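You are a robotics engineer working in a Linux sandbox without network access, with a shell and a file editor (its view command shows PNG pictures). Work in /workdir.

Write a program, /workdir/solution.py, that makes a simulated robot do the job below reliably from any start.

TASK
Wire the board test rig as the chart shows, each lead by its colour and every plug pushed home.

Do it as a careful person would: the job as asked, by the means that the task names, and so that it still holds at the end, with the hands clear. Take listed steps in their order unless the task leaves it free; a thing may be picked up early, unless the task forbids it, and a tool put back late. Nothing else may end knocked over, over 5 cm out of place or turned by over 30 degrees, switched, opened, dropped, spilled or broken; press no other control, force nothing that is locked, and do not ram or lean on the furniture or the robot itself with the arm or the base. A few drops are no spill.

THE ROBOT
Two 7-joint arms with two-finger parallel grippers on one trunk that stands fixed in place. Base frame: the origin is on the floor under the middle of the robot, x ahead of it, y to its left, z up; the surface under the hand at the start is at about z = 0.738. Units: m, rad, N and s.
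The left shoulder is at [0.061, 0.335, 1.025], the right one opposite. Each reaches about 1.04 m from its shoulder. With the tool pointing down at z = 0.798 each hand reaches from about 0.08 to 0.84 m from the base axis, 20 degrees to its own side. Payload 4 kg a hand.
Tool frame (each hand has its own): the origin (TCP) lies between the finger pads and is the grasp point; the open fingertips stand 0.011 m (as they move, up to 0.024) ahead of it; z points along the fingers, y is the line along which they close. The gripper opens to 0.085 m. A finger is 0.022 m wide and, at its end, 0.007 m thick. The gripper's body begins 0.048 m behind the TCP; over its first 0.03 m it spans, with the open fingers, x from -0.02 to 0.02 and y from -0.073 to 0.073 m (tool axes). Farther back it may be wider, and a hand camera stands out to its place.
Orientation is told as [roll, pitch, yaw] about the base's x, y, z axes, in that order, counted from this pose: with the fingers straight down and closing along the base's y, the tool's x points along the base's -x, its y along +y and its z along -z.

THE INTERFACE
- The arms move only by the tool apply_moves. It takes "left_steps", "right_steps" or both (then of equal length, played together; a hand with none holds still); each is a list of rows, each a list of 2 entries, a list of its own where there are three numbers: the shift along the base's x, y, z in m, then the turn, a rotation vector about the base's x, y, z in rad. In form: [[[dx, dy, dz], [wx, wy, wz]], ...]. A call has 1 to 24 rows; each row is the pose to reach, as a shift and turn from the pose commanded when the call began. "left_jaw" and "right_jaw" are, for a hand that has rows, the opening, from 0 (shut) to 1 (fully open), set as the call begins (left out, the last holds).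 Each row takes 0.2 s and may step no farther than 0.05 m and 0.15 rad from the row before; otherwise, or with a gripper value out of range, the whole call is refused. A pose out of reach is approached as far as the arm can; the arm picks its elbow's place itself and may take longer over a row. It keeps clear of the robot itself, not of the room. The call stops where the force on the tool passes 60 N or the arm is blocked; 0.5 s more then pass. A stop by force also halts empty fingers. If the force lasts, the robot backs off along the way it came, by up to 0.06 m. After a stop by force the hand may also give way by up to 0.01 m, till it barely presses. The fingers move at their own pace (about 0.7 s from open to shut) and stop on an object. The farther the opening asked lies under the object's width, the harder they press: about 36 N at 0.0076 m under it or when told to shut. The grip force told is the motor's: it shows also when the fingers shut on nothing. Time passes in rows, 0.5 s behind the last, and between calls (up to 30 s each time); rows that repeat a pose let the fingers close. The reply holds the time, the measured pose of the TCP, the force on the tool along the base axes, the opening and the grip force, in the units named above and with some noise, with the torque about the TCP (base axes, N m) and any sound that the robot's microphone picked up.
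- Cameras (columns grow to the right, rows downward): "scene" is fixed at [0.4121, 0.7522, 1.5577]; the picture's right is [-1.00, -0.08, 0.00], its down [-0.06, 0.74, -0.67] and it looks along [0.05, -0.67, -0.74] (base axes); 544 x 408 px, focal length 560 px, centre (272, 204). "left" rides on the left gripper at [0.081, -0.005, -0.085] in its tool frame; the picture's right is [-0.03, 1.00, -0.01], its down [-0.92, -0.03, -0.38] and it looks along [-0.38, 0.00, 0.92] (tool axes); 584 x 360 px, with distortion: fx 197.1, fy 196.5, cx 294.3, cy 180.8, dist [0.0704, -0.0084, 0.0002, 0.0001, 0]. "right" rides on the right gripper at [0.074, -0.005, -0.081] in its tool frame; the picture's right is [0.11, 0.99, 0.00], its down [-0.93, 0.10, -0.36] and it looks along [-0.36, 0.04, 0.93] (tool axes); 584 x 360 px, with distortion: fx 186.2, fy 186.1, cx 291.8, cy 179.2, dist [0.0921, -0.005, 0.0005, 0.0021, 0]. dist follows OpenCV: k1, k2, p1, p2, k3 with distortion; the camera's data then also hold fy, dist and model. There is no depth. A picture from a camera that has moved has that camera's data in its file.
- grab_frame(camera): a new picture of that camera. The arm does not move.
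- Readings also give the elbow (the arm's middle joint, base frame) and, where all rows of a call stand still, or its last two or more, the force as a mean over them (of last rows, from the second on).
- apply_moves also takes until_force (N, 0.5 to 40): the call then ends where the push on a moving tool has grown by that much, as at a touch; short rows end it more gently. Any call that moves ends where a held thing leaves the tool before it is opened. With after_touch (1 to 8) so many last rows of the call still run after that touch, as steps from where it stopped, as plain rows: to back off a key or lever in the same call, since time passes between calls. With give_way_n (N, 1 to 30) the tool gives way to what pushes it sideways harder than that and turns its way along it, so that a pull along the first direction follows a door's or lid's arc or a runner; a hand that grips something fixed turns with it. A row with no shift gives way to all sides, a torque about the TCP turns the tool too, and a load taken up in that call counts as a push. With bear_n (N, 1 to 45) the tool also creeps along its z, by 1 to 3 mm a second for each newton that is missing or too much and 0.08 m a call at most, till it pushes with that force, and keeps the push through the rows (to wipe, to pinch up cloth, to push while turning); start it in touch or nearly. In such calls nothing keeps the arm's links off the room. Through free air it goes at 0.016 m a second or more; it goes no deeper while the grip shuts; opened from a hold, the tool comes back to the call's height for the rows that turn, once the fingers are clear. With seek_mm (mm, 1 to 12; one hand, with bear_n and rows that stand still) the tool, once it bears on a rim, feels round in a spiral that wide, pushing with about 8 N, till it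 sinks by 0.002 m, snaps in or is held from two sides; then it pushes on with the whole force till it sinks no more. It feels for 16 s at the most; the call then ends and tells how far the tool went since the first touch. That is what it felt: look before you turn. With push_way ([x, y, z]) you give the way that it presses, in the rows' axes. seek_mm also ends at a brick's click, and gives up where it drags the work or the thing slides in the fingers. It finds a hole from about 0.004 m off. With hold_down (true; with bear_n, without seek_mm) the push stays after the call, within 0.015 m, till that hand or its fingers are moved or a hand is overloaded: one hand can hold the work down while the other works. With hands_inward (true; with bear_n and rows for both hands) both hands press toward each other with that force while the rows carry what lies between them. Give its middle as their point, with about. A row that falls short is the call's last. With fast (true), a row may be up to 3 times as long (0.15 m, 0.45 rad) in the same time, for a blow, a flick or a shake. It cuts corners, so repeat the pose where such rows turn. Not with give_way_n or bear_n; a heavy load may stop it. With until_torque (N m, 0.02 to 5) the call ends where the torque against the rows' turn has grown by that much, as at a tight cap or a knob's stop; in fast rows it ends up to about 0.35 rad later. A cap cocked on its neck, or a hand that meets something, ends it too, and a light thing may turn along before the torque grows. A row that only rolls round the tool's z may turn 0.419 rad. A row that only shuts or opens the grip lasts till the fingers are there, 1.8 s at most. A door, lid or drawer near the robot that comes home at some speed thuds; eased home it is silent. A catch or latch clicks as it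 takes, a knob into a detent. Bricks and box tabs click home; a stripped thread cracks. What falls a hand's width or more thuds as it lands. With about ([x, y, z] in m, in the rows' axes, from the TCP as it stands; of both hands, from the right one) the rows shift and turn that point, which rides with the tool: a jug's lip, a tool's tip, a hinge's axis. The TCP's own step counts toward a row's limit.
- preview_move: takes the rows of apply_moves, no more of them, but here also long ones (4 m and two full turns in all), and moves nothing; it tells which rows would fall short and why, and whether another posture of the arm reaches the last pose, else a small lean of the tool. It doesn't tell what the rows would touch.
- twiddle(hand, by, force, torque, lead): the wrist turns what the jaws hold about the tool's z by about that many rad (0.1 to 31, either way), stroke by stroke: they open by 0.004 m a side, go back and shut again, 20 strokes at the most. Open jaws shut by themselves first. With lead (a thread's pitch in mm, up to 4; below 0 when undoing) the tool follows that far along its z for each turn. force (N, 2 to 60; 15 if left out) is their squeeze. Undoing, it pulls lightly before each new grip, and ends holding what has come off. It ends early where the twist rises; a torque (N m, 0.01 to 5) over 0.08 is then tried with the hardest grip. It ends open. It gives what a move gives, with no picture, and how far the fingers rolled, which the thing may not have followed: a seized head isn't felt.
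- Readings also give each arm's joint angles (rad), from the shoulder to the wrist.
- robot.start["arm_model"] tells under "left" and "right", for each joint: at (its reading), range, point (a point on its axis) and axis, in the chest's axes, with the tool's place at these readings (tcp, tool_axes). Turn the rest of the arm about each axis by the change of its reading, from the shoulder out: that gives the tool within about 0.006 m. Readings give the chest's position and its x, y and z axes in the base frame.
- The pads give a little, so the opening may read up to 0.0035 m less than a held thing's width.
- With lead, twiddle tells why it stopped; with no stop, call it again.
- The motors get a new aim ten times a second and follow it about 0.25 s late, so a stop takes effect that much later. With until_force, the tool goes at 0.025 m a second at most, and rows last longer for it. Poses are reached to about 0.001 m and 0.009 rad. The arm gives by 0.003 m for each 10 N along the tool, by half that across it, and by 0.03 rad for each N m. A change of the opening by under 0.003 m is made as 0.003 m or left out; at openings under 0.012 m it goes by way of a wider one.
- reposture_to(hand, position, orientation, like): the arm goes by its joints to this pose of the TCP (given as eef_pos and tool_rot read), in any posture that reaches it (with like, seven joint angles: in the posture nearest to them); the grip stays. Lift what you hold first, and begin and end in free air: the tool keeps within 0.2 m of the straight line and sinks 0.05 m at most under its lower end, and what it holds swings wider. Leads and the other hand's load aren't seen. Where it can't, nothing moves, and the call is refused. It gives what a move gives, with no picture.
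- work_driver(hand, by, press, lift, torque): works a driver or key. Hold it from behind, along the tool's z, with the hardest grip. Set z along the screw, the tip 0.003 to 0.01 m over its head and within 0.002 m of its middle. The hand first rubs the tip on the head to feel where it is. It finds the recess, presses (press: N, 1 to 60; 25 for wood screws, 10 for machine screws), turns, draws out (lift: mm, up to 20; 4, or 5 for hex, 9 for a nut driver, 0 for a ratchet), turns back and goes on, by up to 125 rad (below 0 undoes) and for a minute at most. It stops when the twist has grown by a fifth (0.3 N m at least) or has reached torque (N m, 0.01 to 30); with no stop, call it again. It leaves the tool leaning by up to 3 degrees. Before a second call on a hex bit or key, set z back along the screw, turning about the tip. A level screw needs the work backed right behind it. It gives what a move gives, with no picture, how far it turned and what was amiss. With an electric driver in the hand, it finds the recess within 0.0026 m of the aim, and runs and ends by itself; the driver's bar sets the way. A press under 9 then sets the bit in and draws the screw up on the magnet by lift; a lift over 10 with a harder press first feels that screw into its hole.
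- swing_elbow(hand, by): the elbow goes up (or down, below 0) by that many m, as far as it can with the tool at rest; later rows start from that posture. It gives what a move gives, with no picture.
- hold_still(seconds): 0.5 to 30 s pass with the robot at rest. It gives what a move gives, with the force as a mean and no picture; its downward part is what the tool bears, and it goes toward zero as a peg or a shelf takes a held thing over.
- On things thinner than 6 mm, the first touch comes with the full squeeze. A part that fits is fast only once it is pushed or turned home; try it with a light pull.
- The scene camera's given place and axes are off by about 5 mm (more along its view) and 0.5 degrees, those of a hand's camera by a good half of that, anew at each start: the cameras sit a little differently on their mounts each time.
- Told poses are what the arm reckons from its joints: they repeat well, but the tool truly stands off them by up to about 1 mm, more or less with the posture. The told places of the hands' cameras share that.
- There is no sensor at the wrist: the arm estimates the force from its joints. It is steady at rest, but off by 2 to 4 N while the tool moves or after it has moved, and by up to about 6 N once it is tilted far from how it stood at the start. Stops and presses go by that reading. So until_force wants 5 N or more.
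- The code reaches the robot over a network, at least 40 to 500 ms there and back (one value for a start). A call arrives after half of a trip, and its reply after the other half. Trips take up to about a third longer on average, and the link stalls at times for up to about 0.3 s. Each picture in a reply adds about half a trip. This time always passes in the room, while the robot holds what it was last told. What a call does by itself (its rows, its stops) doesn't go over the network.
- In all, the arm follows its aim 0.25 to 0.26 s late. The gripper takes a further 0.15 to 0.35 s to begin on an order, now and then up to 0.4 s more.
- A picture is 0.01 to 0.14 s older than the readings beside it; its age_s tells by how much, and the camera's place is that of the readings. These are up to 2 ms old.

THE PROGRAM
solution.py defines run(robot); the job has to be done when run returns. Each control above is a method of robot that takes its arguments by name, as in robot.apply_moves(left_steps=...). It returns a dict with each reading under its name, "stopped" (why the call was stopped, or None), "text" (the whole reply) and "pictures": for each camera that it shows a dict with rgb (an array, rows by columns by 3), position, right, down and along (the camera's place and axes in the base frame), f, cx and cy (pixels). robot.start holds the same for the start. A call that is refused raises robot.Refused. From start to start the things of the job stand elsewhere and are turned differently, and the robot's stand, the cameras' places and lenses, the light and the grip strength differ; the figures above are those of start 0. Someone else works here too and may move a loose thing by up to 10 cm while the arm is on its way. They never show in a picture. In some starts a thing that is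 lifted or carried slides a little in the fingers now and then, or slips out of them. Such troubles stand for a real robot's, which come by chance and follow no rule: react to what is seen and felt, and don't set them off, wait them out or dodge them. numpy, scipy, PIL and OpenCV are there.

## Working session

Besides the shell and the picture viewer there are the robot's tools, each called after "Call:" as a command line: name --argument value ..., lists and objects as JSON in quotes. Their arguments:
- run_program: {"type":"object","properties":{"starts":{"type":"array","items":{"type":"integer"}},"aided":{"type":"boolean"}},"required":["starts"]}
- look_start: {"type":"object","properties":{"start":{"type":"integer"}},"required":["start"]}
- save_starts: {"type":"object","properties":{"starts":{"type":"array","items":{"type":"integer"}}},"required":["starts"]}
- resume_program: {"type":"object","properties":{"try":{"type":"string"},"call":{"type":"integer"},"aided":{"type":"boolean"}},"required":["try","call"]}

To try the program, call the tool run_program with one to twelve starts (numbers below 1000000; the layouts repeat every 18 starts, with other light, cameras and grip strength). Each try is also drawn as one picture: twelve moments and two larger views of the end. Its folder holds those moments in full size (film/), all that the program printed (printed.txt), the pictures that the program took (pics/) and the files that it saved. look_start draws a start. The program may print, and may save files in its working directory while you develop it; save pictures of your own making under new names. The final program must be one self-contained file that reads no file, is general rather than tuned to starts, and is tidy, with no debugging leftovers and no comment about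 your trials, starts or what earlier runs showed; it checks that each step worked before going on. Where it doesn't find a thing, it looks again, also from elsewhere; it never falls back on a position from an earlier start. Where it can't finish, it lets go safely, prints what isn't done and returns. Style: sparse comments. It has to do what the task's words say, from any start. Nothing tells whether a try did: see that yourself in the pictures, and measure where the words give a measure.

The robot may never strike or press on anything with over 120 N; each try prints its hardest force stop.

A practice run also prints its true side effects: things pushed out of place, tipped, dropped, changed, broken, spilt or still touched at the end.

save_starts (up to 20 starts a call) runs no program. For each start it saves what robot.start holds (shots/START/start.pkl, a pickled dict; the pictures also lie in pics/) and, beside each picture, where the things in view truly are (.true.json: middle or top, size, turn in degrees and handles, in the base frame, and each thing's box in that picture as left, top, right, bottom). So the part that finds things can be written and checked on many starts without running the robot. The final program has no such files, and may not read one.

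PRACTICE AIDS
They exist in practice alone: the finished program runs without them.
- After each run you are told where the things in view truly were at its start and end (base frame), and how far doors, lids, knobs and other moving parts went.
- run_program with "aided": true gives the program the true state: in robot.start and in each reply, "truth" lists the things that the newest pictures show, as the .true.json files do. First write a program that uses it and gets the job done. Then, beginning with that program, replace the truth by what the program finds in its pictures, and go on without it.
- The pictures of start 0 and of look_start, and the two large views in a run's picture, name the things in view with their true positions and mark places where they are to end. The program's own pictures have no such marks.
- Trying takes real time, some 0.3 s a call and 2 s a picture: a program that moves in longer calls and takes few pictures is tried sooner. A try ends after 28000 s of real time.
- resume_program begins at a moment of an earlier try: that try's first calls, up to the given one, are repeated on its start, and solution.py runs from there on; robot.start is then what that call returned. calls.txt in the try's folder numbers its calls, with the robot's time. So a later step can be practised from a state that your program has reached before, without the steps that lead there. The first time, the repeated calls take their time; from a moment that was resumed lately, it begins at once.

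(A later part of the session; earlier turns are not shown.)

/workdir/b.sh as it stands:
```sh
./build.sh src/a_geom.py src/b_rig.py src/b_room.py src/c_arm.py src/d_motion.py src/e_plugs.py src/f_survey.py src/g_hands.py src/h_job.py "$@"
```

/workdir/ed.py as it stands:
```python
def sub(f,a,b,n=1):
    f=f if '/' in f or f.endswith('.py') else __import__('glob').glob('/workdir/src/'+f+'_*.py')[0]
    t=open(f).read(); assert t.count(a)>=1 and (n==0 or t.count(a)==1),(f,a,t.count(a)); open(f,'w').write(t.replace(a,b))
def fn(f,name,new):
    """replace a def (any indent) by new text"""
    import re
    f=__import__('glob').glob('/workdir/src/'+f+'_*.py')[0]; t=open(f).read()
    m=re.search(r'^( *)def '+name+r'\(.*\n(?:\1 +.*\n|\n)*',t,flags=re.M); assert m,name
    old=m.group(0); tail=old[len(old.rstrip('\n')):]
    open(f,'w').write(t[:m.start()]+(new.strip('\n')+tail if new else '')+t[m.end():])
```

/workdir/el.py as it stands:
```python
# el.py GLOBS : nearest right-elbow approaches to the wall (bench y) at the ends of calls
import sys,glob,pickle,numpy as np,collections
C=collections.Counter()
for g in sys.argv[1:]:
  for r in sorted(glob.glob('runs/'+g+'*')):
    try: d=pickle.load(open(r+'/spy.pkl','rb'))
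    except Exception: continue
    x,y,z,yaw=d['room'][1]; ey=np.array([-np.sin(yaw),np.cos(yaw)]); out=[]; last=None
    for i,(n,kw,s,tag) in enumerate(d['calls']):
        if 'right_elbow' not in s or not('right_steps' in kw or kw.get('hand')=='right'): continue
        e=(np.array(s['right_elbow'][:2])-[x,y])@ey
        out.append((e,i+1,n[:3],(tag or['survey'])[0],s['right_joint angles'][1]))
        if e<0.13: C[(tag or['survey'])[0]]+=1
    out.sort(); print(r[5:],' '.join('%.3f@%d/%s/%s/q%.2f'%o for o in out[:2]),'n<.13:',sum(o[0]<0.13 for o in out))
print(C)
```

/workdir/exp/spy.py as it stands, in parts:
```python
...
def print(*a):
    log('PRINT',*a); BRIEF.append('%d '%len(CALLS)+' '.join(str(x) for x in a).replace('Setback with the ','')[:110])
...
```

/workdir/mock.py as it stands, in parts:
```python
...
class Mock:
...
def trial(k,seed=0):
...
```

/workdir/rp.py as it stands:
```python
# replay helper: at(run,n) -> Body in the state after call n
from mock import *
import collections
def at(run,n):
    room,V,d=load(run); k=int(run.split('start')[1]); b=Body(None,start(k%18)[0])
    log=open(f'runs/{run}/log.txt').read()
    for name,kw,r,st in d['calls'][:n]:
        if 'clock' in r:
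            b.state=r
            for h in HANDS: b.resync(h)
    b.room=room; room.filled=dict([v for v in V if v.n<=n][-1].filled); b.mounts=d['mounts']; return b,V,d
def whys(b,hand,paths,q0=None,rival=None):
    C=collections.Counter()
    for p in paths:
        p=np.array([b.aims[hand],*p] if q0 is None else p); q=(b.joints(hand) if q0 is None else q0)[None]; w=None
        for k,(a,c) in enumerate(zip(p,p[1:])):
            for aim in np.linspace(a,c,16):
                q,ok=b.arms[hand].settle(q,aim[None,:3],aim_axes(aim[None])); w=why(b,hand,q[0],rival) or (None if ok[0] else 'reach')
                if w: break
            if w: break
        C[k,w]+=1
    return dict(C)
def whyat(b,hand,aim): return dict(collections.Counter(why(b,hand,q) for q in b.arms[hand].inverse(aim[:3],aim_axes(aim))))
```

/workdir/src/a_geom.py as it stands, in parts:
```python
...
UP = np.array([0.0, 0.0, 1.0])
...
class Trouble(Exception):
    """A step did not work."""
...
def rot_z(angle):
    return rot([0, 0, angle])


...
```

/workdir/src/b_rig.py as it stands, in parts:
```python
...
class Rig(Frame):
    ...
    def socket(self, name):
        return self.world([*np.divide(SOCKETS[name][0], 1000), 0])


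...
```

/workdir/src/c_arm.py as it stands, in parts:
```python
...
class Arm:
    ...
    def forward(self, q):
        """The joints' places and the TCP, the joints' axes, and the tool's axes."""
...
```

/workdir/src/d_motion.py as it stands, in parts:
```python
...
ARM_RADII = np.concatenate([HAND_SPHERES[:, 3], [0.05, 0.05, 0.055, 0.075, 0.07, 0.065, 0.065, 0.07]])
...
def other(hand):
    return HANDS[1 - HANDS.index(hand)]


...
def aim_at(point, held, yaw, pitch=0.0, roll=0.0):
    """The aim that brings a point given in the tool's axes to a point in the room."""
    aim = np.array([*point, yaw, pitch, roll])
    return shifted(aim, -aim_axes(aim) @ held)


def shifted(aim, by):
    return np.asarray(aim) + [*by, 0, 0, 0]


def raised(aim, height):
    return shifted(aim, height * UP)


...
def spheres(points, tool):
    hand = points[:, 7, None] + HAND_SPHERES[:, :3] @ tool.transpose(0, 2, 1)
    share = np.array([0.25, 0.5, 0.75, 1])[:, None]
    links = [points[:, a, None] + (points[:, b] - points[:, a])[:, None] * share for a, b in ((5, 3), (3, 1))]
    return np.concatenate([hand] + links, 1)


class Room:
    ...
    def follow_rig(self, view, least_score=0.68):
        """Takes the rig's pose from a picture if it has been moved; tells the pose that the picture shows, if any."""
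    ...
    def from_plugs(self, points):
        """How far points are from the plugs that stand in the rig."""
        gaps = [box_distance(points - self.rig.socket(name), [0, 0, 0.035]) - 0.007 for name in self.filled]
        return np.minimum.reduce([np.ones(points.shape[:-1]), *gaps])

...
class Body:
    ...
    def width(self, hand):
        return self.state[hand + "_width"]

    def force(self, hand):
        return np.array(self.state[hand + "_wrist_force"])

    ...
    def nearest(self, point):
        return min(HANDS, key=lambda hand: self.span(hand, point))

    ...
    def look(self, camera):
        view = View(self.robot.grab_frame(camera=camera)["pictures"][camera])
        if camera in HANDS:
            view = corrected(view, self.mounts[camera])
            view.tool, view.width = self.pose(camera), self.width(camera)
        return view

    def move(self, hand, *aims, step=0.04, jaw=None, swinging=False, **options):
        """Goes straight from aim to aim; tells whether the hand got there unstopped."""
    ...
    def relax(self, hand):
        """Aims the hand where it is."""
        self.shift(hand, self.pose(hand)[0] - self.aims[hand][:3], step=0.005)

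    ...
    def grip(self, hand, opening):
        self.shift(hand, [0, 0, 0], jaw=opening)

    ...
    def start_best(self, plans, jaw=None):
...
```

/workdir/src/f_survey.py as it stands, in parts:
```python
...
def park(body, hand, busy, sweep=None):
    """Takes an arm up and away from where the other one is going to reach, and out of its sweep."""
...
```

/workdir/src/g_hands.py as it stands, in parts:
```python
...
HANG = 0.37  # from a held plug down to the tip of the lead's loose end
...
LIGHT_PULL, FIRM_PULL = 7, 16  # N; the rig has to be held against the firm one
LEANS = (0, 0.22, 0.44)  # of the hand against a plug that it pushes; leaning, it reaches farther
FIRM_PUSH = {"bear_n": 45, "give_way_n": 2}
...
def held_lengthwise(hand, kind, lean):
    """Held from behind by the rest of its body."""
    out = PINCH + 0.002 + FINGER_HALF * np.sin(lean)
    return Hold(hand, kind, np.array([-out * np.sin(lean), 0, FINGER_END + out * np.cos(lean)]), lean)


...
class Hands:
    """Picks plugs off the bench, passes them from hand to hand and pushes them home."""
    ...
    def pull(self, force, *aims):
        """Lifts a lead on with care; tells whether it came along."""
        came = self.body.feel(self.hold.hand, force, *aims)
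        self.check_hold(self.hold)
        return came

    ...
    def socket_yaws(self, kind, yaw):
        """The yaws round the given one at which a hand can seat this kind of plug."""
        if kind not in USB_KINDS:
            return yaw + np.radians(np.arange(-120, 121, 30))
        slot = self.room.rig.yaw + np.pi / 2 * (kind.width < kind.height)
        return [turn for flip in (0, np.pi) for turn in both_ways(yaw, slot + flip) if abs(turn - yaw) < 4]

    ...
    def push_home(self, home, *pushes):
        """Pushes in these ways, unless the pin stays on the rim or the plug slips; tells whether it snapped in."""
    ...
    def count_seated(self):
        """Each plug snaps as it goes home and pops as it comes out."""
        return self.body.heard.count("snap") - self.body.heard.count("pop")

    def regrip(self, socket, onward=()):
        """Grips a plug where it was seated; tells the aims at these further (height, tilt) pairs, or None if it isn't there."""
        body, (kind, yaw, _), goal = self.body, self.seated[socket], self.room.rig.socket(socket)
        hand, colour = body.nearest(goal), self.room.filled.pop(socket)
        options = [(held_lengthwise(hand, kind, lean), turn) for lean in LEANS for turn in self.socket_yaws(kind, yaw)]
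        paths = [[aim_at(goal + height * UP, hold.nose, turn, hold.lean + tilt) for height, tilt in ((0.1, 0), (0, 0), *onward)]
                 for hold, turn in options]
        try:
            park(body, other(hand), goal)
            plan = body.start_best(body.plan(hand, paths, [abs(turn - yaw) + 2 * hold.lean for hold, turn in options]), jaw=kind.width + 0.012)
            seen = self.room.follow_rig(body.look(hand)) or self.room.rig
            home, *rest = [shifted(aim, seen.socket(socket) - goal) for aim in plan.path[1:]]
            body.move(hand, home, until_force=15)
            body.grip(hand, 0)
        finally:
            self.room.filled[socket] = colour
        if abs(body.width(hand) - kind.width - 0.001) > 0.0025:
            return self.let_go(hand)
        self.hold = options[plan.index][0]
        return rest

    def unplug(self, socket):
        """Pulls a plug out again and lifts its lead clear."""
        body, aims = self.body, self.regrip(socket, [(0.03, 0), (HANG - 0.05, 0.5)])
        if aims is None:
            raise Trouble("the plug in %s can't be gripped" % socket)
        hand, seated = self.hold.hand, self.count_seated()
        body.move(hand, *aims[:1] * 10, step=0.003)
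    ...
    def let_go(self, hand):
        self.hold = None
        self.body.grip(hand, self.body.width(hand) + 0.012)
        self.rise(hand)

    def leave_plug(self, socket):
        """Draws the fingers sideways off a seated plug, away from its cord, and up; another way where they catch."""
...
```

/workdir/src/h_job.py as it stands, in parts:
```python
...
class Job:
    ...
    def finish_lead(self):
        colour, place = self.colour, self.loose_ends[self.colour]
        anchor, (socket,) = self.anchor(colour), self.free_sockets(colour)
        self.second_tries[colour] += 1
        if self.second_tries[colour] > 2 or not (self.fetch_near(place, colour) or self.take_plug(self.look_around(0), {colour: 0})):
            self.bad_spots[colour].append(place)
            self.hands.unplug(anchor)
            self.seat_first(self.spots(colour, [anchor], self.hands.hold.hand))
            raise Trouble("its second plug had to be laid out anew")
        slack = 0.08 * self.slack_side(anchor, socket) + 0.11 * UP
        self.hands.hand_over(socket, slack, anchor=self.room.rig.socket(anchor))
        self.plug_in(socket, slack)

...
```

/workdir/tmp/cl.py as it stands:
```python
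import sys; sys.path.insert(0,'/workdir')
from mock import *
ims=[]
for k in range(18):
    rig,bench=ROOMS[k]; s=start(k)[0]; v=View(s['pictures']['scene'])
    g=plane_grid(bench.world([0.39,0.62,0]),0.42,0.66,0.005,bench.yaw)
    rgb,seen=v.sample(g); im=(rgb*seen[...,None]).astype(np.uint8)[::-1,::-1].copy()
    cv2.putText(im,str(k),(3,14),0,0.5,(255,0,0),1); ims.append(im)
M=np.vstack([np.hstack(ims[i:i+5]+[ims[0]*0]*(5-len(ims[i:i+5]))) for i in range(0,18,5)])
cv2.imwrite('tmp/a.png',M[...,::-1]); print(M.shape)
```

```bash
cd /workdir; cat > tmp/t1.py <<'E'
from rp import *
np.set_printoptions(precision=2,suppress=True,linewidth=200)
_r=Mock.reposture_to
def r(s,hand,position,like,orientation):
    st=[f.name for f in traceback.extract_stack()]
    if 'hand_over' in st:
        A=s.b.arms; Q=np.linspace(s.q[hand],like,30); P,_,R=A[hand].forward(Q); C=spheres(P,R); t=A[other(hand)].forward(s.q[other(hand)][None])[0][0,7]
        col=t-np.outer(np.linspace(0,0.37,12),UP); g=(np.linalg.norm(C[:,:,None]-col,axis=-1).min(-1)-ARM_RADII).min(1)
        print(s.n,'park' if 'park' in st else 'take','2nd' if 'finish_lead' in st else '1st',hand[0],'gap0 %.3f min %.3f dq %.2f'%(g[0],g.min(),np.abs(Q[0]-Q[-1]).max()),np.array(position))
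    return _r(s,hand,position=position,like=like,orientation=orientation)
Mock.reposture_to=r
for k in sys.argv[1:]: trial(int(k),1); print()
E
export PYTHONPATH=$PYTHONPATH:.:src; (timeout 500 python3 tmp/t1.py 2 6 8 > tmp/o1 & timeout 500 python3 tmp/t1.py 12 15 5 > tmp/o2; wait); cat tmp/o1 tmp/o2 | grep -v nopick | grep park | cut -c1-80; cat tmp/o1 tmp/o2 | grep take | sort -k8 -n | head -5
```

```text
75 park 1st r gap0 0.126 min 0.126 dq 0.40 [ 0.47 -0.09  1.17]
76 park 1st r gap0 0.134 min 0.134 dq 1.02 [ 0.2  -0.48  1.01]
123 park 1st r gap0 0.126 min 0.126 dq 0.50 [ 0.36 -0.2   1.07]
124 park 1st r gap0 0.271 min 0.271 dq 0.82 [ 0.2  -0.48  1.01]
260 park 1st r gap0 0.126 min 0.126 dq 0.87 [ 0.42 -0.31  1.19]
261 park 1st r gap0 0.357 min 0.357 dq 0.95 [ 0.28 -0.48  1.01]
88 park 1st r gap0 0.126 min 0.126 dq 1.88 [ 0.28 -0.4   1.01]
137 park 1st r gap0 0.126 min 0.126 dq 0.91 [ 0.36 -0.18  1.13]
138 park 1st r gap0 0.217 min 0.217 dq 0.74 [ 0.28 -0.4   1.01]
302 park 2nd r gap0 0.126 min 0.098 dq 0.45 [ 0.55 -0.06  0.94]
303 park 2nd r gap0 0.119 min 0.119 dq 0.39 [ 0.62 -0.32  1.01]
72 park 1st r gap0 0.126 min 0.126 dq 1.39 [ 0.25 -0.38  1.19]
73 park 1st r gap0 0.379 min 0.379 dq 0.46 [ 0.2  -0.48  1.01]
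120 park 1st r gap0 0.126 min 0.118 dq 0.58 [ 0.33 -0.27  1.07]
121 park 1st r gap0 0.190 min 0.190 dq 0.59 [ 0.2  -0.48  1.01]
237 park 2nd r gap0 0.126 min 0.123 dq 0.74 [ 0.64 -0.36  0.97]
238 park 2nd r gap0 0.199 min 0.199 dq 1.09 [ 0.62 -0.56  1.01]
260 park 1st r gap0 0.126 min 0.118 dq 0.57 [ 0.33 -0.27  1.06]
261 park 1st r gap0 0.190 min 0.190 dq 0.59 [ 0.2  -0.48  1.01]
76 park 1st r gap0 0.126 min 0.126 dq 1.76 [ 0.61 -0.46  1.  ]
77 park 1st r gap0 0.411 min 0.411 dq 0.08 [ 0.62 -0.48  1.01]
124 park 1st r gap0 0.126 min 0.126 dq 0.85 [ 0.46 -0.18  1.19]
125 park 1st r gap0 0.161 min 0.161 dq 1.02 [ 0.28 -0.4   1.01]
268 park 1st r gap0 0.126 min 0.126 dq 1.83 [ 0.61 -0.45  1.  ]
269 park 1st r gap0 0.458 min 0.458 dq 0.08 [ 0.62 -0.48  1.01]
116 park 1st r gap0 0.126 min 0.126 dq 0.57 [ 0.4  -0.19  1.19]
117 park 1st r gap0 0.229 min 0.229 dq 1.09 [ 0.28 -0.4   1.01]
231 park 2nd r gap0 0.126 min 0.124 dq 0.81 [ 0.67 -0.26  0.99]
232 park 2nd r gap0 0.206 min 0.206 dq 1.11 [ 0.62 -0.48  1.01]
254 park 1st r gap0 0.126 min 0.126 dq 0.57 [ 0.4  -0.18  1.16]
255 park 1st r gap0 0.221 min 0.221 dq 0.96 [ 0.28 -0.4   1.01]
124 park 1st r gap0 0.126 min 0.126 dq 1.11 [ 0.45 -0.23  1.08]
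125 park 1st r gap0 0.363 min 0.363 dq 0.68 [ 0.28 -0.4   1.01]
217 park 1st r gap0 0.126 min 0.124 dq 0.86 [ 0.36 -0.15  1.06]
218 park 1st r gap0 0.239 min 0.239 dq 0.91 [ 0.28 -0.4   1.01]
245 park 2nd r gap0 0.126 min 0.126 dq 0.49 [ 0.57 -0.11  0.93]
246 park 2nd r gap0 0.271 min 0.271 dq 0.49 [ 0.5  -0.4   1.01]
305 take 1st r gap0 0.218 min 0.091 dq 1.77 [ 0.6  -0.19  1.29]
261 take 1st l gap0 0.164 min 0.099 dq 1.05 [0.49 0.18 1.26]
263 take 1st r gap0 0.163 min 0.101 dq 1.62 [ 0.61 -0.05  1.29]
311 take 1st r gap0 0.112 min 0.110 dq 0.50 [ 0.52 -0.    1.29]
165 take 1st r gap0 0.218 min 0.111 dq 1.65 [ 0.6  -0.19  1.29]
```

```bash
cd /workdir && grep -n "^MODULES" -A14 src/b_rig.py | cut -c1-200; cat > tmp/e.py <<'E'
from ed import *
fn('g','regrip','''    def regrip(self, socket, onward=()):
        """Grips a plug where it was seated; tells the aims there and at further (height, tilt) pairs, or None if it is gone."""
        body, (kind, yaw, _), goal = self.body, self.seated[socket], self.room.rig.socket(socket)
        hand, colour, paths, costs = body.nearest(goal), self.room.filled.pop(socket), [], []
        options = [(held_lengthwise(hand, kind, lean), turn) for lean in LEANS for turn in self.socket_yaws(kind, yaw)]
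        for hold, turn in options:
            aims = [aim_at(goal + height * UP, hold.nose, turn, hold.lean + tilt) for height, tilt in ((0, 0), *onward)]
            aside = 0.02 * rot_z(turn)[:, 0]
            paths.append([shifted(aims[0], aside + 0.12 * UP), shifted(aims[0], aside), *aims])
            costs.append(0.5 * abs(turn - yaw) + 2 * hold.lean + 200 * max(0.02 - self.room.from_plugs(goal + aside), 0))
        try:
            park(body, other(hand), goal)
            # The fingers come down shut beside the plug, so that no other cord gets between them.
            plan = body.start_best(body.plan(hand, paths, costs), jaw=0.001)
            seen = self.room.follow_rig(body.look(hand)) or self.room.rig
            beside, *aims = [shifted(aim, seen.socket(socket) - goal) for aim in plan.path[1:]]
            body.move(hand, beside, until_force=15)
            body.grip(hand, kind.width + 0.011)
            body.move(hand, aims[0], until_force=15)
            body.grip(hand, 0)
        finally:
            self.room.filled[socket] = colour
        if abs(body.width(hand) - kind.width - 0.001) > 0.0025:
            return self.let_go(hand)
        self.hold = options[plan.index][0]
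        return aims
''')
fn('g','unplug','''    def unplug(self, socket, force):
        """Pulls a plug out again and lifts its lead clear; plugs it back in if the lead holds against this force."""
        body, aims = self.body, self.regrip(socket, [(0.03, 0), (HANG - 0.05, 0.5)])
        if aims is None:
            raise Trouble("the plug in %s can't be gripped" % socket)
        (home, out, high), hand, seated = aims, self.hold.hand, self.count_seated()
        body.move(hand, *[out] * 10, step=0.003)
        if self.count_seated() < seated:
            colour = self.room.filled.pop(socket)
            if self.pull(force, high):
                return
            body.move(hand, out, raised(home, self.hold.kind.pin + 0.0045), step=0.012)
            if self.push_home(home, {"bear_n": 30, "seek_mm": 4}, FIRM_PUSH):
                self.room.filled[socket] = colour
        self.leave_plug(socket)
        raise Trouble("it doesn't come free from " + socket)
''')
sub('h','''            self.hands.unplug(anchor)
''','''            self.hands.unplug(anchor, min(LIGHT_PULL + 1.5 * self.second_tries[colour], FIRM_PULL))
''')
E
export PYTHONPATH=$PYTHONPATH:.:src; python3 tmp/e.py; diff <(cat old/src_w13/g_hands.py) src/g_hands.py | grep -c '^[<>]'; grep -n "def unplug" -B3 -A20 src/g_hands.py | tail -8
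```

```text
4:MODULES = {
5-    "adapter": ((18, 100, 72, 170), (60, 60, 66)),
6-    "regulator": ((18, 100, -72, 60), (185, 187, 192)),
7-    "ammeter": ((18, 100, -170, -84), (190, 165, 55)),
8-    "flasher": ((-100, -6, 104, 170), (70, 100, 170)),
9-    "jig": ((-100, -6, -72, 92), (75, 125, 110)),
10-    "voltmeter": ((-100, -6, -170, -84), (200, 105, 70)),
11-}
12-RED, BLACK, GREY, WHITE = (185, 55, 55), (45, 45, 48), (135, 138, 150), (230, 230, 235)
13-# Socket: place, module, ring colour, ring radius.
14-SOCKETS = {
15-    "DC OUT": ((48, 122), "adapter", GREY, 7.1),
16-    "DC IN": ((42, 38), "regulator", GREY, 7.1),
17-    "REGULATOR +": ((42, -6), "regulator", RED, 7.1),
18-    "REGULATOR -": ((42, -50), "regulator", BLACK, 7.1),
46
444-                self.room.filled[socket] = colour
445-        self.leave_plug(socket)
446-        raise Trouble("it doesn't come free from " + socket)
447-
448-    def overhead(self, hand, height):
449-        """The aim straight up at this height over the rig, and back where the arm would be too short."""
450-        body = self.body
451-        aim = raised(body.aims[hand], max(self.room.rig.top + height - body.aims[hand][2], 0))
```

```bash
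cd /workdir && cat > tmp/e.py <<'E'
from ed import *
sub('g','''                self.room.filled[socket] = colour
        self.leave_plug(socket)
        raise Trouble("it doesn't''','''                self.room.filled[socket] = colour
        body.relax(hand)
        self.leave_plug(socket)
        raise Trouble("it doesn't''')
sub('g','jaw=0.001)','jaw=0)')
E
export PYTHONPATH=$PYTHONPATH:.:src; python3 tmp/e.py; cat > exp/unp.py <<'E'
# forces one unplug per lead; the third lead's lift is cut short as if caught
TIME_LIMIT=2300
FORCED=[]
_fl=Job.finish_lead
def fl(s):
    if s.colour not in FORCED: FORCED.append(s.colour); s.second_tries[s.colour]=2; s.setbacks[s.colour]-=1; CTX['forced']=True
    else: CTX['forced']=False
    try: _fl(s)
    finally:
        if CTX['forced']: s.bad_spots[s.colour]=[]; s.second_tries[s.colour]=0
Job.finish_lead=fl
_pl=Hands.pull
def pl(s,force,*aims):
    if STACK[-1:]==['unplug'] and CTX.get('forced'):
        force=8.5
        if len(FORCED)==3:
            _pl(s,force,0.3*aims[0]+0.7*s.body.aims[s.hold.hand]); return False
    return _pl(s,force,*aims)
Hands.pull=pl
E
cat > tmp/t1.py <<'E'
from rp import *
CTX={}; STACK=['unplug']
exec(open('exp/unp.py').read())
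_a=Mock.apply_moves
def a(s,**k):
    st=[f.name for f in traceback.extract_stack()]
    if 'regrip' in st: s.gw=s.gw2=CTX['w']
    r=_a(s,**k)
    if st[-4:-1]==['unplug','move','call'] and len(k.get('left_steps') or k['right_steps'])>=19: r['heard']='pop'
    return r
Mock.apply_moves=a
_rg=Hands.regrip
def rg(s,socket,*a): CTX['w']=s.seated[socket][0].width; return _rg(s,socket,*a)
Hands.regrip=rg
_f2=Job.finish_lead
def finish_lead(s):
    try: _f2(s)
    except Trouble as e:
        if 'anew' in str(e) or 'come free' in str(e): print('.',end=''); return
        raise
Job.finish_lead=finish_lead
for k in sys.argv[1:]: FORCED.clear(); trial(int(k),2); print()
E
(timeout 550 python3 tmp/t1.py 0 1 2 3 4 5 6 7 8 > tmp/o1 2>&1 & timeout 550 python3 tmp/t1.py 9 10 11 12 13 14 15 16 17 > tmp/o2 2>&1; wait); cat tmp/o1 tmp/o2 | grep -v '^\.*$' | cut -c1-200
```

```text
.......0 1305s r12 p3 e178/219; 
.......1 1307s r22 p7 e147/186; 
.......2 1305s r27 p8 e150/174; 
.......3 1273s r6 p3 e172/207; 
.......4 1308s r23 p5 e151/193; 
.......5 1301s r25 p8 e144/163; 
.......6 1319s r28 p8 e151/195; 
.......7 1319s r21 p5 e167/171; 
.......8 1273s r26 p8 e162/219; 
.......9 1348s r25 p5 e139/177; 
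.......10 1289s r16 p7 e164/172; 
.......11 1324s r27 p5 e153/153; 
.......12 1313s r23 p9 e145/183; 
.......13 1346s r22 p8 e168/174; 
.......14 1305s r25 p5 e143/180; 
.......15 1271s r15 p3 e133/133; 
.......16 1284s r16 p7 e146/216; 
.......17 1325s r28 p7 e159/193; 
```

```bash
cd /workdir && bash b.sh exp/spy.py exp/unp.py && python3 -c "import ast;ast.parse(open('solution.py').read())" && cp -r src old/src_w14a
```

```text
(no output)
```

Call:
run_program --starts '[322,320,327,319,325,318,330,315]'

```text
start 322: the program ran to its end; ended at 2303 s after 835 calls; force stops 0; side effects: rig grey lead a is still touched; rig grey lead is still touched; picture: runs/059_start322/film.png
truly, at the start (base frame, m): grey test lead middle [0.62, 0.264, 0.749]; grey barrel plug middle [0.596, 0.369, 0.751], turned 5.0 degrees; grey barrel plug middle [0.636, 0.37, 0.751], turned -178.0 degrees; red test lead middle [0.374, 0.283, 0.749]; red banana plug middle [0.338, 0.386, 0.751], turned 11.0 degrees; red banana plug middle [0.377, 0.394, 0.751], turned -169.0 degrees; yellow test lead middle [0.461, 0.17, 0.748]; yellow banana plug middle [0.393, 0.257, 0.751], turned 25.0 degrees; yellow banana plug middle [0.429, 0.276, 0.751], turned -147.0 degrees; black test lead middle [0.548, -0.229, 0.749]; black banana plug middle [0.645, -0.178, 0.751], turned -76.0 degrees; black banana plug middle [0.654, -0.216, 0.751], turned 105.0 degrees; blue test lead middle [0.672, -0.344, 0.75]; blue banana plug middle [0.769, -0.285, 0.751], turned 140.0 degrees; blue banana plug middle [0.74, -0.281, 0.751], turned 133.0 degrees; green test lead middle [0.495, -0.375, 0.749]
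truly, at the end (base frame, m): grey test lead middle [0.436, 0.354, 0.765]; grey barrel plug middle [0.453, 0.423, 0.779], turned -23.0 degrees; grey barrel plug middle [0.514, 0.363, 0.751], turned 142.0 degrees; white test lead middle [0.497, 0.134, 0.801]; screen cloth middle [0.578, 0.599, 0.767], its own corners [[0.676, 0.629, 0.752], [0.634, 0.639, 0.747], [0.48, 0.646, 0.747], [0.614, 0.5, 0.753]], 24% lying open; board test rig middle [0.605, 0.07, 0.771], turned -78.0 degrees; small parts tray middle [0.748, 0.565, 0.544], turned -77.0 degrees
SystemError: time 
17 setbacks, 2303 s sim, 5676 s real

start 320: the program ran to its end; ended at 2219 s after 743 calls; force stops 0; side effects: none; picture: runs/059_start320/film.png
truly, at the start (base frame, m): grey test lead middle [0.591, 0.41, 0.738]; grey barrel plug middle [0.532, 0.512, 0.74], turned 27.0 degrees; grey barrel plug middle [0.59, 0.505, 0.74], turned -156.0 degrees; red test lead middle [0.384, 0.337, 0.738]; red banana plug middle [0.388, 0.451, 0.74], turned -3.0 degrees; red banana plug middle [0.404, 0.431, 0.74], turned -171.0 degrees; yellow test lead middle [0.389, 0.303, 0.739]; yellow banana plug middle [0.482, 0.402, 0.74], turned 129.0 degrees; yellow banana plug middle [0.456, 0.331, 0.74], turned 147.0 degrees; black test lead middle [0.535, -0.184, 0.737]; black banana plug middle [0.632, -0.153, 0.74], turned 115.0 degrees; black banana plug middle [0.644, -0.168, 0.74], turned 99.0 degrees; blue test lead middle [0.521, -0.141, 0.739]; blue banana plug middle [0.59, -0.235, 0.74], turned 55.0 degrees; blue banana plug middle [0.561, -0.23, 0.74], turned -148.0 degrees; green test lead middle [0.48, -0.334, 0.738]
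truly, at the end (base frame, m): grey test lead middle [0.651, 0.193, 0.814]; grey barrel plug middle [0.648, 0.145, 0.793], turned 37.0 degrees; grey barrel plug middle [0.665, 0.227, 0.794], turned -163.0 degrees; red test lead middle [0.673, 0.082, 0.818]; red banana plug middle [0.642, 0.101, 0.79], turned 42.0 degrees; red banana plug middle [0.629, 0.001, 0.79], turned 34.0 degrees; yellow test lead middle [0.575, 0.008, 0.808]; yellow banana plug middle [0.623, -0.04, 0.79], turned -16.0 degrees; yellow banana plug middle [0.557, 0.068, 0.79], turned 86.0 degrees; black test lead middle [0.611, 0.043, 0.819]; black banana plug middle [0.636, 0.058, 0.79], turned 133.0 degrees; black banana plug middle [0.563, 0.112, 0.79], turned 161.0 degrees; blue test lead middle [0.473, 0.036, 0.802]; blue banana plug middle [0.502, -0.024, 0.79], turned -92.0 degrees; blue banana plug middle [0.515, 0.074, 0.79], turned -52.0 degrees; green test lead middle [0.5, 0.101, 0.799]
704 black lead: its second plug had to be laid out anew. 
8 setbacks, 2219 s sim, 5721 s real

start 327: the program ran to its end; ended at 1873 s after 707 calls; force stops 0; side effects: none; picture: runs/059_start327/film.png
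truly, at the start (base frame, m): grey test lead middle [0.666, 0.28, 0.749]; grey barrel plug middle [0.682, 0.365, 0.751], turned -170.0 degrees; grey barrel plug middle [0.707, 0.378, 0.751], turned 160.0 degrees; red test lead middle [0.494, 0.282, 0.75]; red banana plug middle [0.494, 0.405, 0.751], turned -157.0 degrees; red banana plug middle [0.496, 0.365, 0.751], turned -10.0 degrees; yellow test lead middle [0.53, 0.329, 0.749]; yellow banana plug middle [0.569, 0.433, 0.751], turned -37.0 degrees; yellow banana plug middle [0.601, 0.409, 0.751], turned 144.0 degrees; black test lead middle [0.441, -0.227, 0.749]; black banana plug middle [0.55, -0.236, 0.751], turned -105.0 degrees; black banana plug middle [0.539, -0.275, 0.751], turned 75.0 degrees; blue test lead middle [0.312, -0.2, 0.747]; blue banana plug middle [0.428, -0.234, 0.751], turned 59.0 degrees; blue banana plug middle [0.372, -0.281, 0.751], turned 75.0 degrees; green test lead middle [0.414, -0.4, 0.751]
truly, at the end (base frame, m): grey test lead middle [0.721, 0.109, 0.819]; grey barrel plug middle [0.675, 0.057, 0.804], turned 74.0 degrees; grey barrel plug middle [0.689, 0.14, 0.805], turned -141.0 degrees; red test lead middle [0.695, -0.023, 0.82]; red banana plug middle [0.66, -0.087, 0.801], turned -29.0 degrees; red banana plug middle [0.67, 0.013, 0.801], turned -155.0 degrees; yellow test lead middle [0.577, -0.077, 0.822]; yellow banana plug middle [0.586, -0.022, 0.801], turned 160.0 degrees; yellow banana plug middle [0.656, -0.129, 0.801], turned 0.0 degrees; black test lead middle [0.624, -0.012, 0.828]; black banana plug middle [0.666, -0.03, 0.801], turned 124.0 degrees; black banana plug middle [0.591, 0.021, 0.801], turned -118.0 degrees; blue test lead middle [0.574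, -0.067, 0.814]; blue banana plug middle [0.544, -0.018, 0.801], turned -103.0 degrees; blue banana plug middle [0.535, -0.117, 0.801], turned 141.0 degrees; green test lead middle [0.57, -0.007, 0.816]
663 green lead: its second plug had to be laid out anew. 
8 setbacks, 1873 s sim, 4840 s real

start 319: the program ran to its end; ended at 2103 s after 710 calls; force stops 0; side effects: none; picture: runs/059_start319/film.png
truly, at the start (base frame, m): grey test lead middle [0.502, 0.438, 0.748]; grey barrel plug middle [0.524, 0.529, 0.75], turned -59.0 degrees; grey barrel plug middle [0.605, 0.504, 0.75], turned 129.0 degrees; red test lead middle [0.344, 0.365, 0.748]; red banana plug middle [0.348, 0.484, 0.75], turned -1.0 degrees; red banana plug middle [0.401, 0.452, 0.75], turned 154.0 degrees; yellow test lead middle [0.485, 0.302, 0.748]; yellow banana plug middle [0.401, 0.369, 0.75], turned -123.0 degrees; yellow banana plug middle [0.428, 0.389, 0.75], turned 34.0 degrees; black test lead middle [0.431, -0.129, 0.748]; black banana plug middle [0.54, -0.15, 0.75], turned -118.0 degrees; black banana plug middle [0.519, -0.177, 0.75], turned 86.0 degrees; blue test lead middle [0.411, -0.24, 0.748]; blue banana plug middle [0.476, -0.217, 0.75], turned -96.0 degrees; blue banana plug middle [0.539, -0.229, 0.75], turned 78.0 degrees; green test lead middle [0.436, -0.348, 0.748]
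truly, at the end (base frame, m): grey test lead middle [0.527, 0.198, 0.822]; grey barrel plug middle [0.556, 0.15, 0.804], turned 66.0 degrees; grey barrel plug middle [0.556, 0.234, 0.804], turned -117.0 degrees; red test lead middle [0.604, 0.071, 0.816]; red banana plug middle [0.56, 0.106, 0.8], turned 36.0 degrees; red banana plug middle [0.567, 0.006, 0.8], turned -7.0 degrees; yellow test lead middle [0.511, 0.016, 0.816]; yellow banana plug middle [0.571, -0.036, 0.8], turned -36.0 degrees; yellow banana plug middle [0.483, 0.056, 0.8], turned -49.0 degrees; black test lead middle [0.496, 0.069, 0.844]; black banana plug middle [0.563, 0.062, 0.8], turned -74.0 degrees; black banana plug middle [0.48, 0.1, 0.8], turned 74.0 degrees; blue test lead middle [0.417, 0.009, 0.818]; blue banana plug middle [0.441, 0.053, 0.8], turned -108.0 degrees; blue banana plug middle [0.449, -0.046, 0.8], turned -162.0 degrees; green test lead middle [0.419, 0.044, 0.842]
670 grey lead: its second plug had to be laid out anew. 
8 setbacks, 2103 s sim, 4997 s real

start 325: the program ran to its end; ended at 1881 s after 704 calls; force stops 0; side effects: none; picture: runs/059_start325/film.png
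truly, at the start (base frame, m): grey test lead middle [0.552, 0.323, 0.745]; grey barrel plug middle [0.528, 0.422, 0.747], turned -18.0 degrees; grey barrel plug middle [0.628, 0.419, 0.747], turned -56.0 degrees; red test lead middle [0.394, 0.324, 0.746]; red banana plug middle [0.392, 0.423, 0.747], turned -6.0 degrees; red banana plug middle [0.373, 0.427, 0.747], turned -1.0 degrees; yellow test lead middle [0.458, 0.338, 0.745]; yellow banana plug middle [0.468, 0.423, 0.747], turned -28.0 degrees; yellow banana plug middle [0.493, 0.455, 0.747], turned 159.0 degrees; black test lead middle [0.404, -0.205, 0.745]; black banana plug middle [0.515, -0.198, 0.747], turned -100.0 degrees; black banana plug middle [0.507, -0.237, 0.747], turned 80.0 degrees; blue test lead middle [0.356, -0.273, 0.745]; blue banana plug middle [0.463, -0.263, 0.747], turned -102.0 degrees; blue banana plug middle [0.456, -0.338, 0.747], turned 60.0 degrees; green test lead middle [0.32, -0.462, 0.745]
truly, at the end (base frame, m): grey test lead middle [0.587, 0.139, 0.809]; grey barrel plug middle [0.547, 0.103, 0.8], turned 94.0 degrees; grey barrel plug middle [0.566, 0.185, 0.8], turned -168.0 degrees; red test lead middle [0.541, 0.007, 0.817]; red banana plug middle [0.54, 0.06, 0.797], turned 156.0 degrees; red banana plug middle [0.524, -0.04, 0.797], turned -2.0 degrees; yellow test lead middle [0.445, -0.002, 0.819]; yellow banana plug middle [0.454, 0.029, 0.797], turned -113.0 degrees; yellow banana plug middle [0.517, -0.081, 0.797], turned 0.0 degrees; black test lead middle [0.486, 0.086, 0.82]; black banana plug middle [0.461, 0.073, 0.797], turned -15.0 degrees; black banana plug middle [0.533, 0.016, 0.797], turned 119.0 degrees; blue test lead middle [0.375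, 0.027, 0.794]; blue banana plug middle [0.412, 0.036, 0.797], turned -162.0 degrees; blue banana plug middle [0.397, -0.062, 0.797], turned -52.0 degrees; green test lead middle [0.389, 0.028, 0.813]
662 green lead: its second plug had to be laid out anew. 
8 setbacks, 1881 s sim, 4809 s real

start 318: the program ran to its end; ended at 1948 s after 679 calls; force stops 0; side effects: none; picture: runs/059_start318/film.png
truly, at the start (base frame, m): grey test lead middle [0.578, 0.288, 0.744]; grey barrel plug middle [0.556, 0.357, 0.744], turned 18.0 degrees; grey barrel plug middle [0.504, 0.382, 0.744], turned 41.0 degrees; red test lead middle [0.324, 0.252, 0.742]; red banana plug middle [0.353, 0.371, 0.744], turned -11.0 degrees; red banana plug middle [0.366, 0.332, 0.744], turned 165.0 degrees; yellow test lead middle [0.438, 0.325, 0.742]; yellow banana plug middle [0.416, 0.449, 0.744], turned 27.0 degrees; yellow banana plug middle [0.445, 0.4, 0.744], turned -158.0 degrees; black test lead middle [0.365, -0.26, 0.742]; black banana plug middle [0.476, -0.276, 0.744], turned -102.0 degrees; black banana plug middle [0.459, -0.298, 0.744], turned 82.0 degrees; blue test lead middle [0.244, -0.374, 0.744]; blue banana plug middle [0.363, -0.367, 0.744], turned 116.0 degrees; blue banana plug middle [0.308, -0.373, 0.744], turned 139.0 degrees; green test lead middle [0.366, -0.494, 0.742]
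truly, at the end (base frame, m): grey test lead middle [0.575, 0.07, 0.82]; grey barrel plug middle [0.524, 0.03, 0.798], turned -129.0 degrees; grey barrel plug middle [0.555, 0.108, 0.798], turned -179.0 degrees; red test lead middle [0.52, -0.043, 0.809]; red banana plug middle [0.48, -0.108, 0.794], turned 44.0 degrees; red banana plug middle [0.51, -0.012, 0.794], turned 109.0 degrees; yellow test lead middle [0.48, -0.079, 0.805]; yellow banana plug middle [0.467, -0.148, 0.794], turned 43.0 degrees; yellow banana plug middle [0.421, -0.03, 0.794], turned 92.0 degrees; black test lead middle [0.493, -0.01, 0.807]; black banana plug middle [0.497, -0.054, 0.794], turned 177.0 degrees; black banana plug middle [0.434, 0.012, 0.794], turned -1.0 degrees; blue test lead middle [0.363, -0.041, 0.803]; blue banana plug middle [0.351, -0.111, 0.794], turned 107.0 degrees; blue banana plug middle [0.381, -0.017, 0.794], turned -48.0 degrees; green test lead middle [0.356, -0.019, 0.811]
636 white lead: its second plug had to be laid out anew. 
7 setbacks, 1948 s sim, 4878 s real

start 330: the program ran to its end; ended at 2302 s after 836 calls; force stops 0; side effects: none; picture: runs/059_start330/film.png
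truly, at the start (base frame, m): grey test lead middle [0.498, 0.336, 0.733]; grey barrel plug middle [0.44, 0.437, 0.735], turned 15.0 degrees; grey barrel plug middle [0.459, 0.407, 0.735], turned -136.0 degrees; red test lead middle [0.372, 0.288, 0.733]; red banana plug middle [0.296, 0.354, 0.735], turned 34.0 degrees; red banana plug middle [0.337, 0.398, 0.735], turned -163.0 degrees; yellow test lead middle [0.461, 0.174, 0.732]; yellow banana plug middle [0.452, 0.284, 0.735], turned -84.0 degrees; yellow banana plug middle [0.492, 0.28, 0.736], turned 165.0 degrees; black test lead middle [0.403, -0.244, 0.733]; black banana plug middle [0.507, -0.209, 0.735], turned -84.0 degrees; black banana plug middle [0.51, -0.249, 0.735], turned -90.0 degrees; blue test lead middle [0.497, -0.261, 0.733]; blue banana plug middle [0.582, -0.192, 0.735], turned -65.0 degrees; blue banana plug middle [0.599, -0.228, 0.735], turned 115.0 degrees; green test lead middle [0.39, -0.363, 0.733]
truly, at the end (base frame, m): grey test lead middle [0.516, 0.135, 0.804]; grey barrel plug middle [0.528, 0.07, 0.789], turned 35.0 degrees; red test lead middle [0.539, -0.033, 0.796]; red banana plug middle [0.517, 0.027, 0.785], turned -164.0 degrees; red banana plug middle [0.494, -0.071, 0.785], turned 7.0 degrees; yellow test lead middle [0.463, -0.029, 0.803]; yellow banana plug middle [0.485, -0.112, 0.785], turned 53.0 degrees; black test lead middle [0.458, 0.016, 0.81]; black banana plug middle [0.507, -0.015, 0.787], turned 157.0 degrees; blue test lead middle [0.347, -0.058, 0.813]; blue banana plug middle [0.366, -0.084, 0.785], turned 53.0 degrees; green test lead middle [0.37, 0.004, 0.81]; green banana plug middle [0.376, -0.043, 0.785], turned 161.0 degrees; green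 banana plug middle [0.399, 0.055, 0.785], turned -74.0 degrees; white wide plug middle [0.451, 0.191, 0.788], turned 75.0 degrees; board test rig middle [0.478, 0.043, 0.755], turned -103.0 degrees
SystemError: time 
12 setbacks, 2302 s sim, 5892 s real

start 315: the program ran to its end; ended at 2225 s after 814 calls; force stops 0; side effects: none; picture: runs/059_start315/film.png
truly, at the start (base frame, m): grey test lead middle [0.679, 0.065, 0.738]; grey barrel plug middle [0.632, 0.163, 0.74], turned 28.0 degrees; grey barrel plug middle [0.695, 0.17, 0.74], turned 177.0 degrees; red test lead middle [0.449, 0.2, 0.738]; red banana plug middle [0.48, 0.273, 0.74], turned 157.0 degrees; red banana plug middle [0.444, 0.312, 0.74], turned -31.0 degrees; yellow test lead middle [0.531, 0.217, 0.738]; yellow banana plug middle [0.552, 0.336, 0.74], turned -40.0 degrees; yellow banana plug middle [0.595, 0.288, 0.74], turned -45.0 degrees; black test lead middle [0.381, -0.313, 0.739]; black banana plug middle [0.49, -0.32, 0.74], turned -103.0 degrees; black banana plug middle [0.481, -0.359, 0.74], turned 114.0 degrees; blue test lead middle [0.283, -0.336, 0.739]; blue banana plug middle [0.384, -0.367, 0.74], turned 110.0 degrees; blue banana plug middle [0.334, -0.453, 0.74], turned 40.0 degrees; green test lead middle [0.376, -0.362, 0.739]
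truly, at the end (base frame, m): grey test lead middle [0.59, 0.022, 0.811]; grey barrel plug middle [0.543, -0.012, 0.794], turned -151.0 degrees; grey barrel plug middle [0.581, 0.063, 0.795], turned -167.0 degrees; red test lead middle [0.519, -0.088, 0.801]; red banana plug middle [0.526, -0.053, 0.793], turned 125.0 degrees; yellow test lead middle [0.483, -0.137, 0.804]; yellow banana plug middle [0.435, -0.063, 0.79], turned 162.0 degrees; black test lead middle [0.469, -0.09, 0.817]; black banana plug middle [0.509, -0.093, 0.79], turned 164.0 degrees; black banana plug middle [0.452, -0.022, 0.79], turned 140.0 degrees; blue test lead middle [0.364, -0.076, 0.804]; blue banana plug middle [0.396, -0.047, 0.79], turned 24.0 degrees; green test lead middle [0.379, -0.039, 0.8]; green banana plug middle [0.413, -0.006, 0.79], turned -142.0 degrees; white test lead middle [0.478, 0.038, 0.813]; white wide plug middle [0.487, 0.119, 0.794], turned -114.0 degrees
773 grey lead: its second plug had to be laid out anew. 
11 setbacks, 2225 s sim, 5488 s real
```

```bash
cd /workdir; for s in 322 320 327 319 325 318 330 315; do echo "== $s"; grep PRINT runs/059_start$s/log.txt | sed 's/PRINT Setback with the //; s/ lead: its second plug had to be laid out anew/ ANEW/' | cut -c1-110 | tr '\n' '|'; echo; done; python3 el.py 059
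```

```text
== 322
85 243s green ANEW.|173 492s blue ANEW.|211 591s blue ANEW.|247 686s blue ANEW.|342 956s white lead: it doesn't come free from FLASHER USB.|358 986s white lead: the left hand didn't get there: stopped in row 5 (left hand): the held thing left the too|434 1181s black lead: it doesn't come free from REGULATOR -.|478 1282s red lead: the left hand doesn't hold it as it should.|530 1423s red lead: it doesn't come free from AMMETER IN.|557 1485s red lead: it doesn't come free from AMMETER IN.|585 1547s red lead: it doesn't come free from AMMETER IN.|613 1624s red ANEW.|665 1788s yellow lead: its cord is caught under the rig.|720 1953s yellow ANEW.|779 2110s grey lead: the pull that freed it may have turned the plug in the fingers.|832 2294s grey lead: the plug has given way in the fingers.|
== 320
86 282s blue ANEW.|128 407s blue ANEW.|242 732s green ANEW.|327 987s white lead: it doesn't come free from FLASHER USB.|417 1269s yellow ANEW.|520 1585s grey ANEW.|617 1871s red ANEW.|704 2124s black ANEW.|
== 327
85 224s blue ANEW.|176 475s white ANEW.|214 582s white lead: the plug has given way in the fingers.|317 860s yellow lead: it doesn't come free from AMMETER OUT.|398 1072s red ANEW.|482 1295s black ANEW.|569 1533s grey ANEW.|663 1782s green ANEW.|
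== 319
93 297s white ANEW.|205 638s blue ANEW.|290 878s green lead: it doesn't come free from VOLTMETER -.|374 1120s red ANEW.|434 1299s yellow lead: the pull that freed it may have turned the plug in the fingers.|497 1493s yellow ANEW.|585 1747s black ANEW.|670 2008s grey ANEW.|
== 325
81 219s white ANEW.|113 301s white lead: the left hand doesn't hold it as it should.|212 583s blue ANEW.|293 799s yellow lead: it doesn't come free from AMMETER OUT.|378 1030s red ANEW.|465 1258s black ANEW.|556 1525s grey ANEW.|662 1800s green ANEW.|
== 318
86 248s yellow ANEW.|170 490s red ANEW.|253 719s blue lead: it doesn't come free from VOLTMETER +.|341 964s black ANEW.|424 1199s grey ANEW.|536 1531s green ANEW.|636 1833s white ANEW.|
== 330
93 264s white ANEW.|204 583s red ANEW.|262 736s yellow lead: the pull that freed it may have turned the plug in the fingers.|320 901s yellow lead: it doesn't come free from AMMETER OUT.|335 932s yellow lead: the right hand doesn't hold it as it should.|408 1152s green lead: the plug has given way in the fingers.|479 1358s green ANEW.|585 1642s blue ANEW.|675 1884s black ANEW.|736 2040s grey lead: the pull that freed it may have turned the plug in the fingers.|801 2225s grey ANEW.|
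== 315
87 262s white ANEW.|176 519s red ANEW.|260 743s yellow lead: it doesn't come free from AMMETER OUT.|342 971s green ANEW.|430 1223s blue ANEW.|468 1326s blue ANEW.|502 1420s blue ANEW.|554 1551s blue ANEW.|648 1796s black ANEW.|705 1944s grey lead: the pull that freed it may have turned the plug in the fingers.|773 2133s grey ANEW.|
059_start315 0.156@779/app/clear_hands/q0.77 0.163@653/app/clear_hands/q0.73 n<.13: 0
059_start318 0.131@6/app/survey/q0.53 0.140@260/app/check_rig/q0.81 n<.13: 0
059_start319 0.136@40/app/close_view/q1.02 0.145@631/rep/hand_over/q0.03 n<.13: 0
059_start320 0.157@180/app/hand_over/q1.25 0.157@134/app/clear_hands/q0.67 n<.13: 0
059_start322 0.127@110/app/hand_over/q0.96 0.170@104/app/hand_over/q0.99 n<.13: 1
059_start325 0.149@685/app/hand_over/q1.19 0.150@686/app/hand_over/q1.19 n<.13: 0
059_start327 0.138@530/rep/hand_over/q0.58 0.141@52/app/hand_over/q-0.36 n<.13: 0
059_start330 0.108@390/rep/hand_over/q0.76 0.109@547/rep/hand_over/q0.76 n<.13: 13
Counter({'hand_over': 7, 'clear_hands': 2, 'regrip': 2, 'lay_aside': 1, 'look_around': 1, 'pull': 1})
```

```bash
cd /workdir && cat lg.sh cl.py; grep -n "insert REGULATOR +\|unplug\|pop" runs/059_start315/log.txt | cut -c1-150; echo; grep -n "insert REGULATOR -" runs/059_start330/log.txt | cut -c1-150
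```

```text
# lg.sh run start n1 n2 [width]
awk -v a=$3 -v b=$4 '$1>=a && $1<=b' runs/$1_start$2/log.txt | sed "s/  */ /g; s/\['\([a-z_]*\)'\]/\1/; s/\[ /[/g; s/stopped in row/stop/; s/(.* hand)//" | cut -c1-${5:-170}
# cl.py run start n1 n2 : the calls in brief
from dev import *
room,V,d=load(sys.argv[1]+'_start'+sys.argv[2])
for i,(name,kw,r,st) in enumerate(d['calls'],1):
    if int(sys.argv[3])<=i<=int(sys.argv[4]):
        if 'clock' not in r: print(i,name,kw.get('camera')); continue
        h='left' if 'left_steps' in kw or kw.get('hand')=='left' else 'right'
        print(i,*st,h[0],len(kw.get(h+'_steps',[])),np.round(r[h+'_eef_pos'],3).tolist(),np.round(r[h+'_tool_rot'],2).tolist(),'F',r[h+'_wrist_force'],'w',r[h+'_width'],*['%s=%s'%(k,v) for k,v in kw.items() if k in('until_force','bear_n')],(r['stopped'] or '')[:30],r.get('heard') or '')
17:63 169s  unplug FLASHER USB 11.5
22:70 191s   ['unplug'] left [0.544  0.08   0.8506] F [-1.3 -1.3 -0.8] w 0.0161  heard: pop
69:157 461s  unplug AMMETER IN 11.5
74:164 479s   ['unplug'] right [ 0.4846 -0.1783  0.8499] F [ 1.1 -0.9 -0.6] w 0.0099  heard: pop
94:203 580s  insert REGULATOR + [ 0.0655 -0.0459  0.11  ]
117:244 699s  unplug AMMETER OUT 11.5
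122:251 719s   ['unplug'] right [ 0.4598 -0.2132  0.8499] F [ 2.3 -0.6  0.1] w 0.0096  heard: pop
160:322 904s  unplug TEST - 11.5
165:330 930s   ['unplug'] right [ 0.4443 -0.0257  0.8503] F [ 1.1  0.5 -1. ] w 0.0099  heard: pop
206:410 1158s  unplug TEST + 11.5
211:418 1182s   ['unplug'] right [ 0.4181 -0.0611  0.8505] F [ 1.2  0.  -1.3] w 0.0099  heard: pop
233:448 1262s  unplug TEST + 8.5
238:456 1284s   ['unplug'] right [ 0.4181 -0.0616  0.8504] F [1.3 0.1 0.8] w 0.0099  heard: pop
259:482 1355s  unplug TEST + 8.5
264:490 1377s   ['unplug'] right [ 0.4179 -0.0622  0.8506] F [ 1.9 -0.4  0. ] w 0.0099  heard: pop
295:532 1484s  unplug TEST + 8.5
300:540 1506s   ['unplug'] right [ 0.3967 -0.0469  0.85  ] F [ 2.  -1.4  0.2] w 0.0099  heard: pop
349:626 1729s  unplug REGULATOR - 11.5
354:636 1757s   ['unplug'] right [ 0.5089 -0.0933  0.8499] F [ 0.1 -0.1  0.3] w 0.0099  heard: pop
416:750 2063s  unplug DC OUT 11.5
421:758 2087s   ['unplug'] left [0.5808 0.0655 0.8506] F [ 0.9  0.2 -0.2] w 0.0096  heard: pop

315:644 1792s  insert REGULATOR - [-0.0083 -0.0391  0.035 ]
329:664 1859s  insert REGULATOR - [ 0.0132 -0.0378  0.035 ]
```

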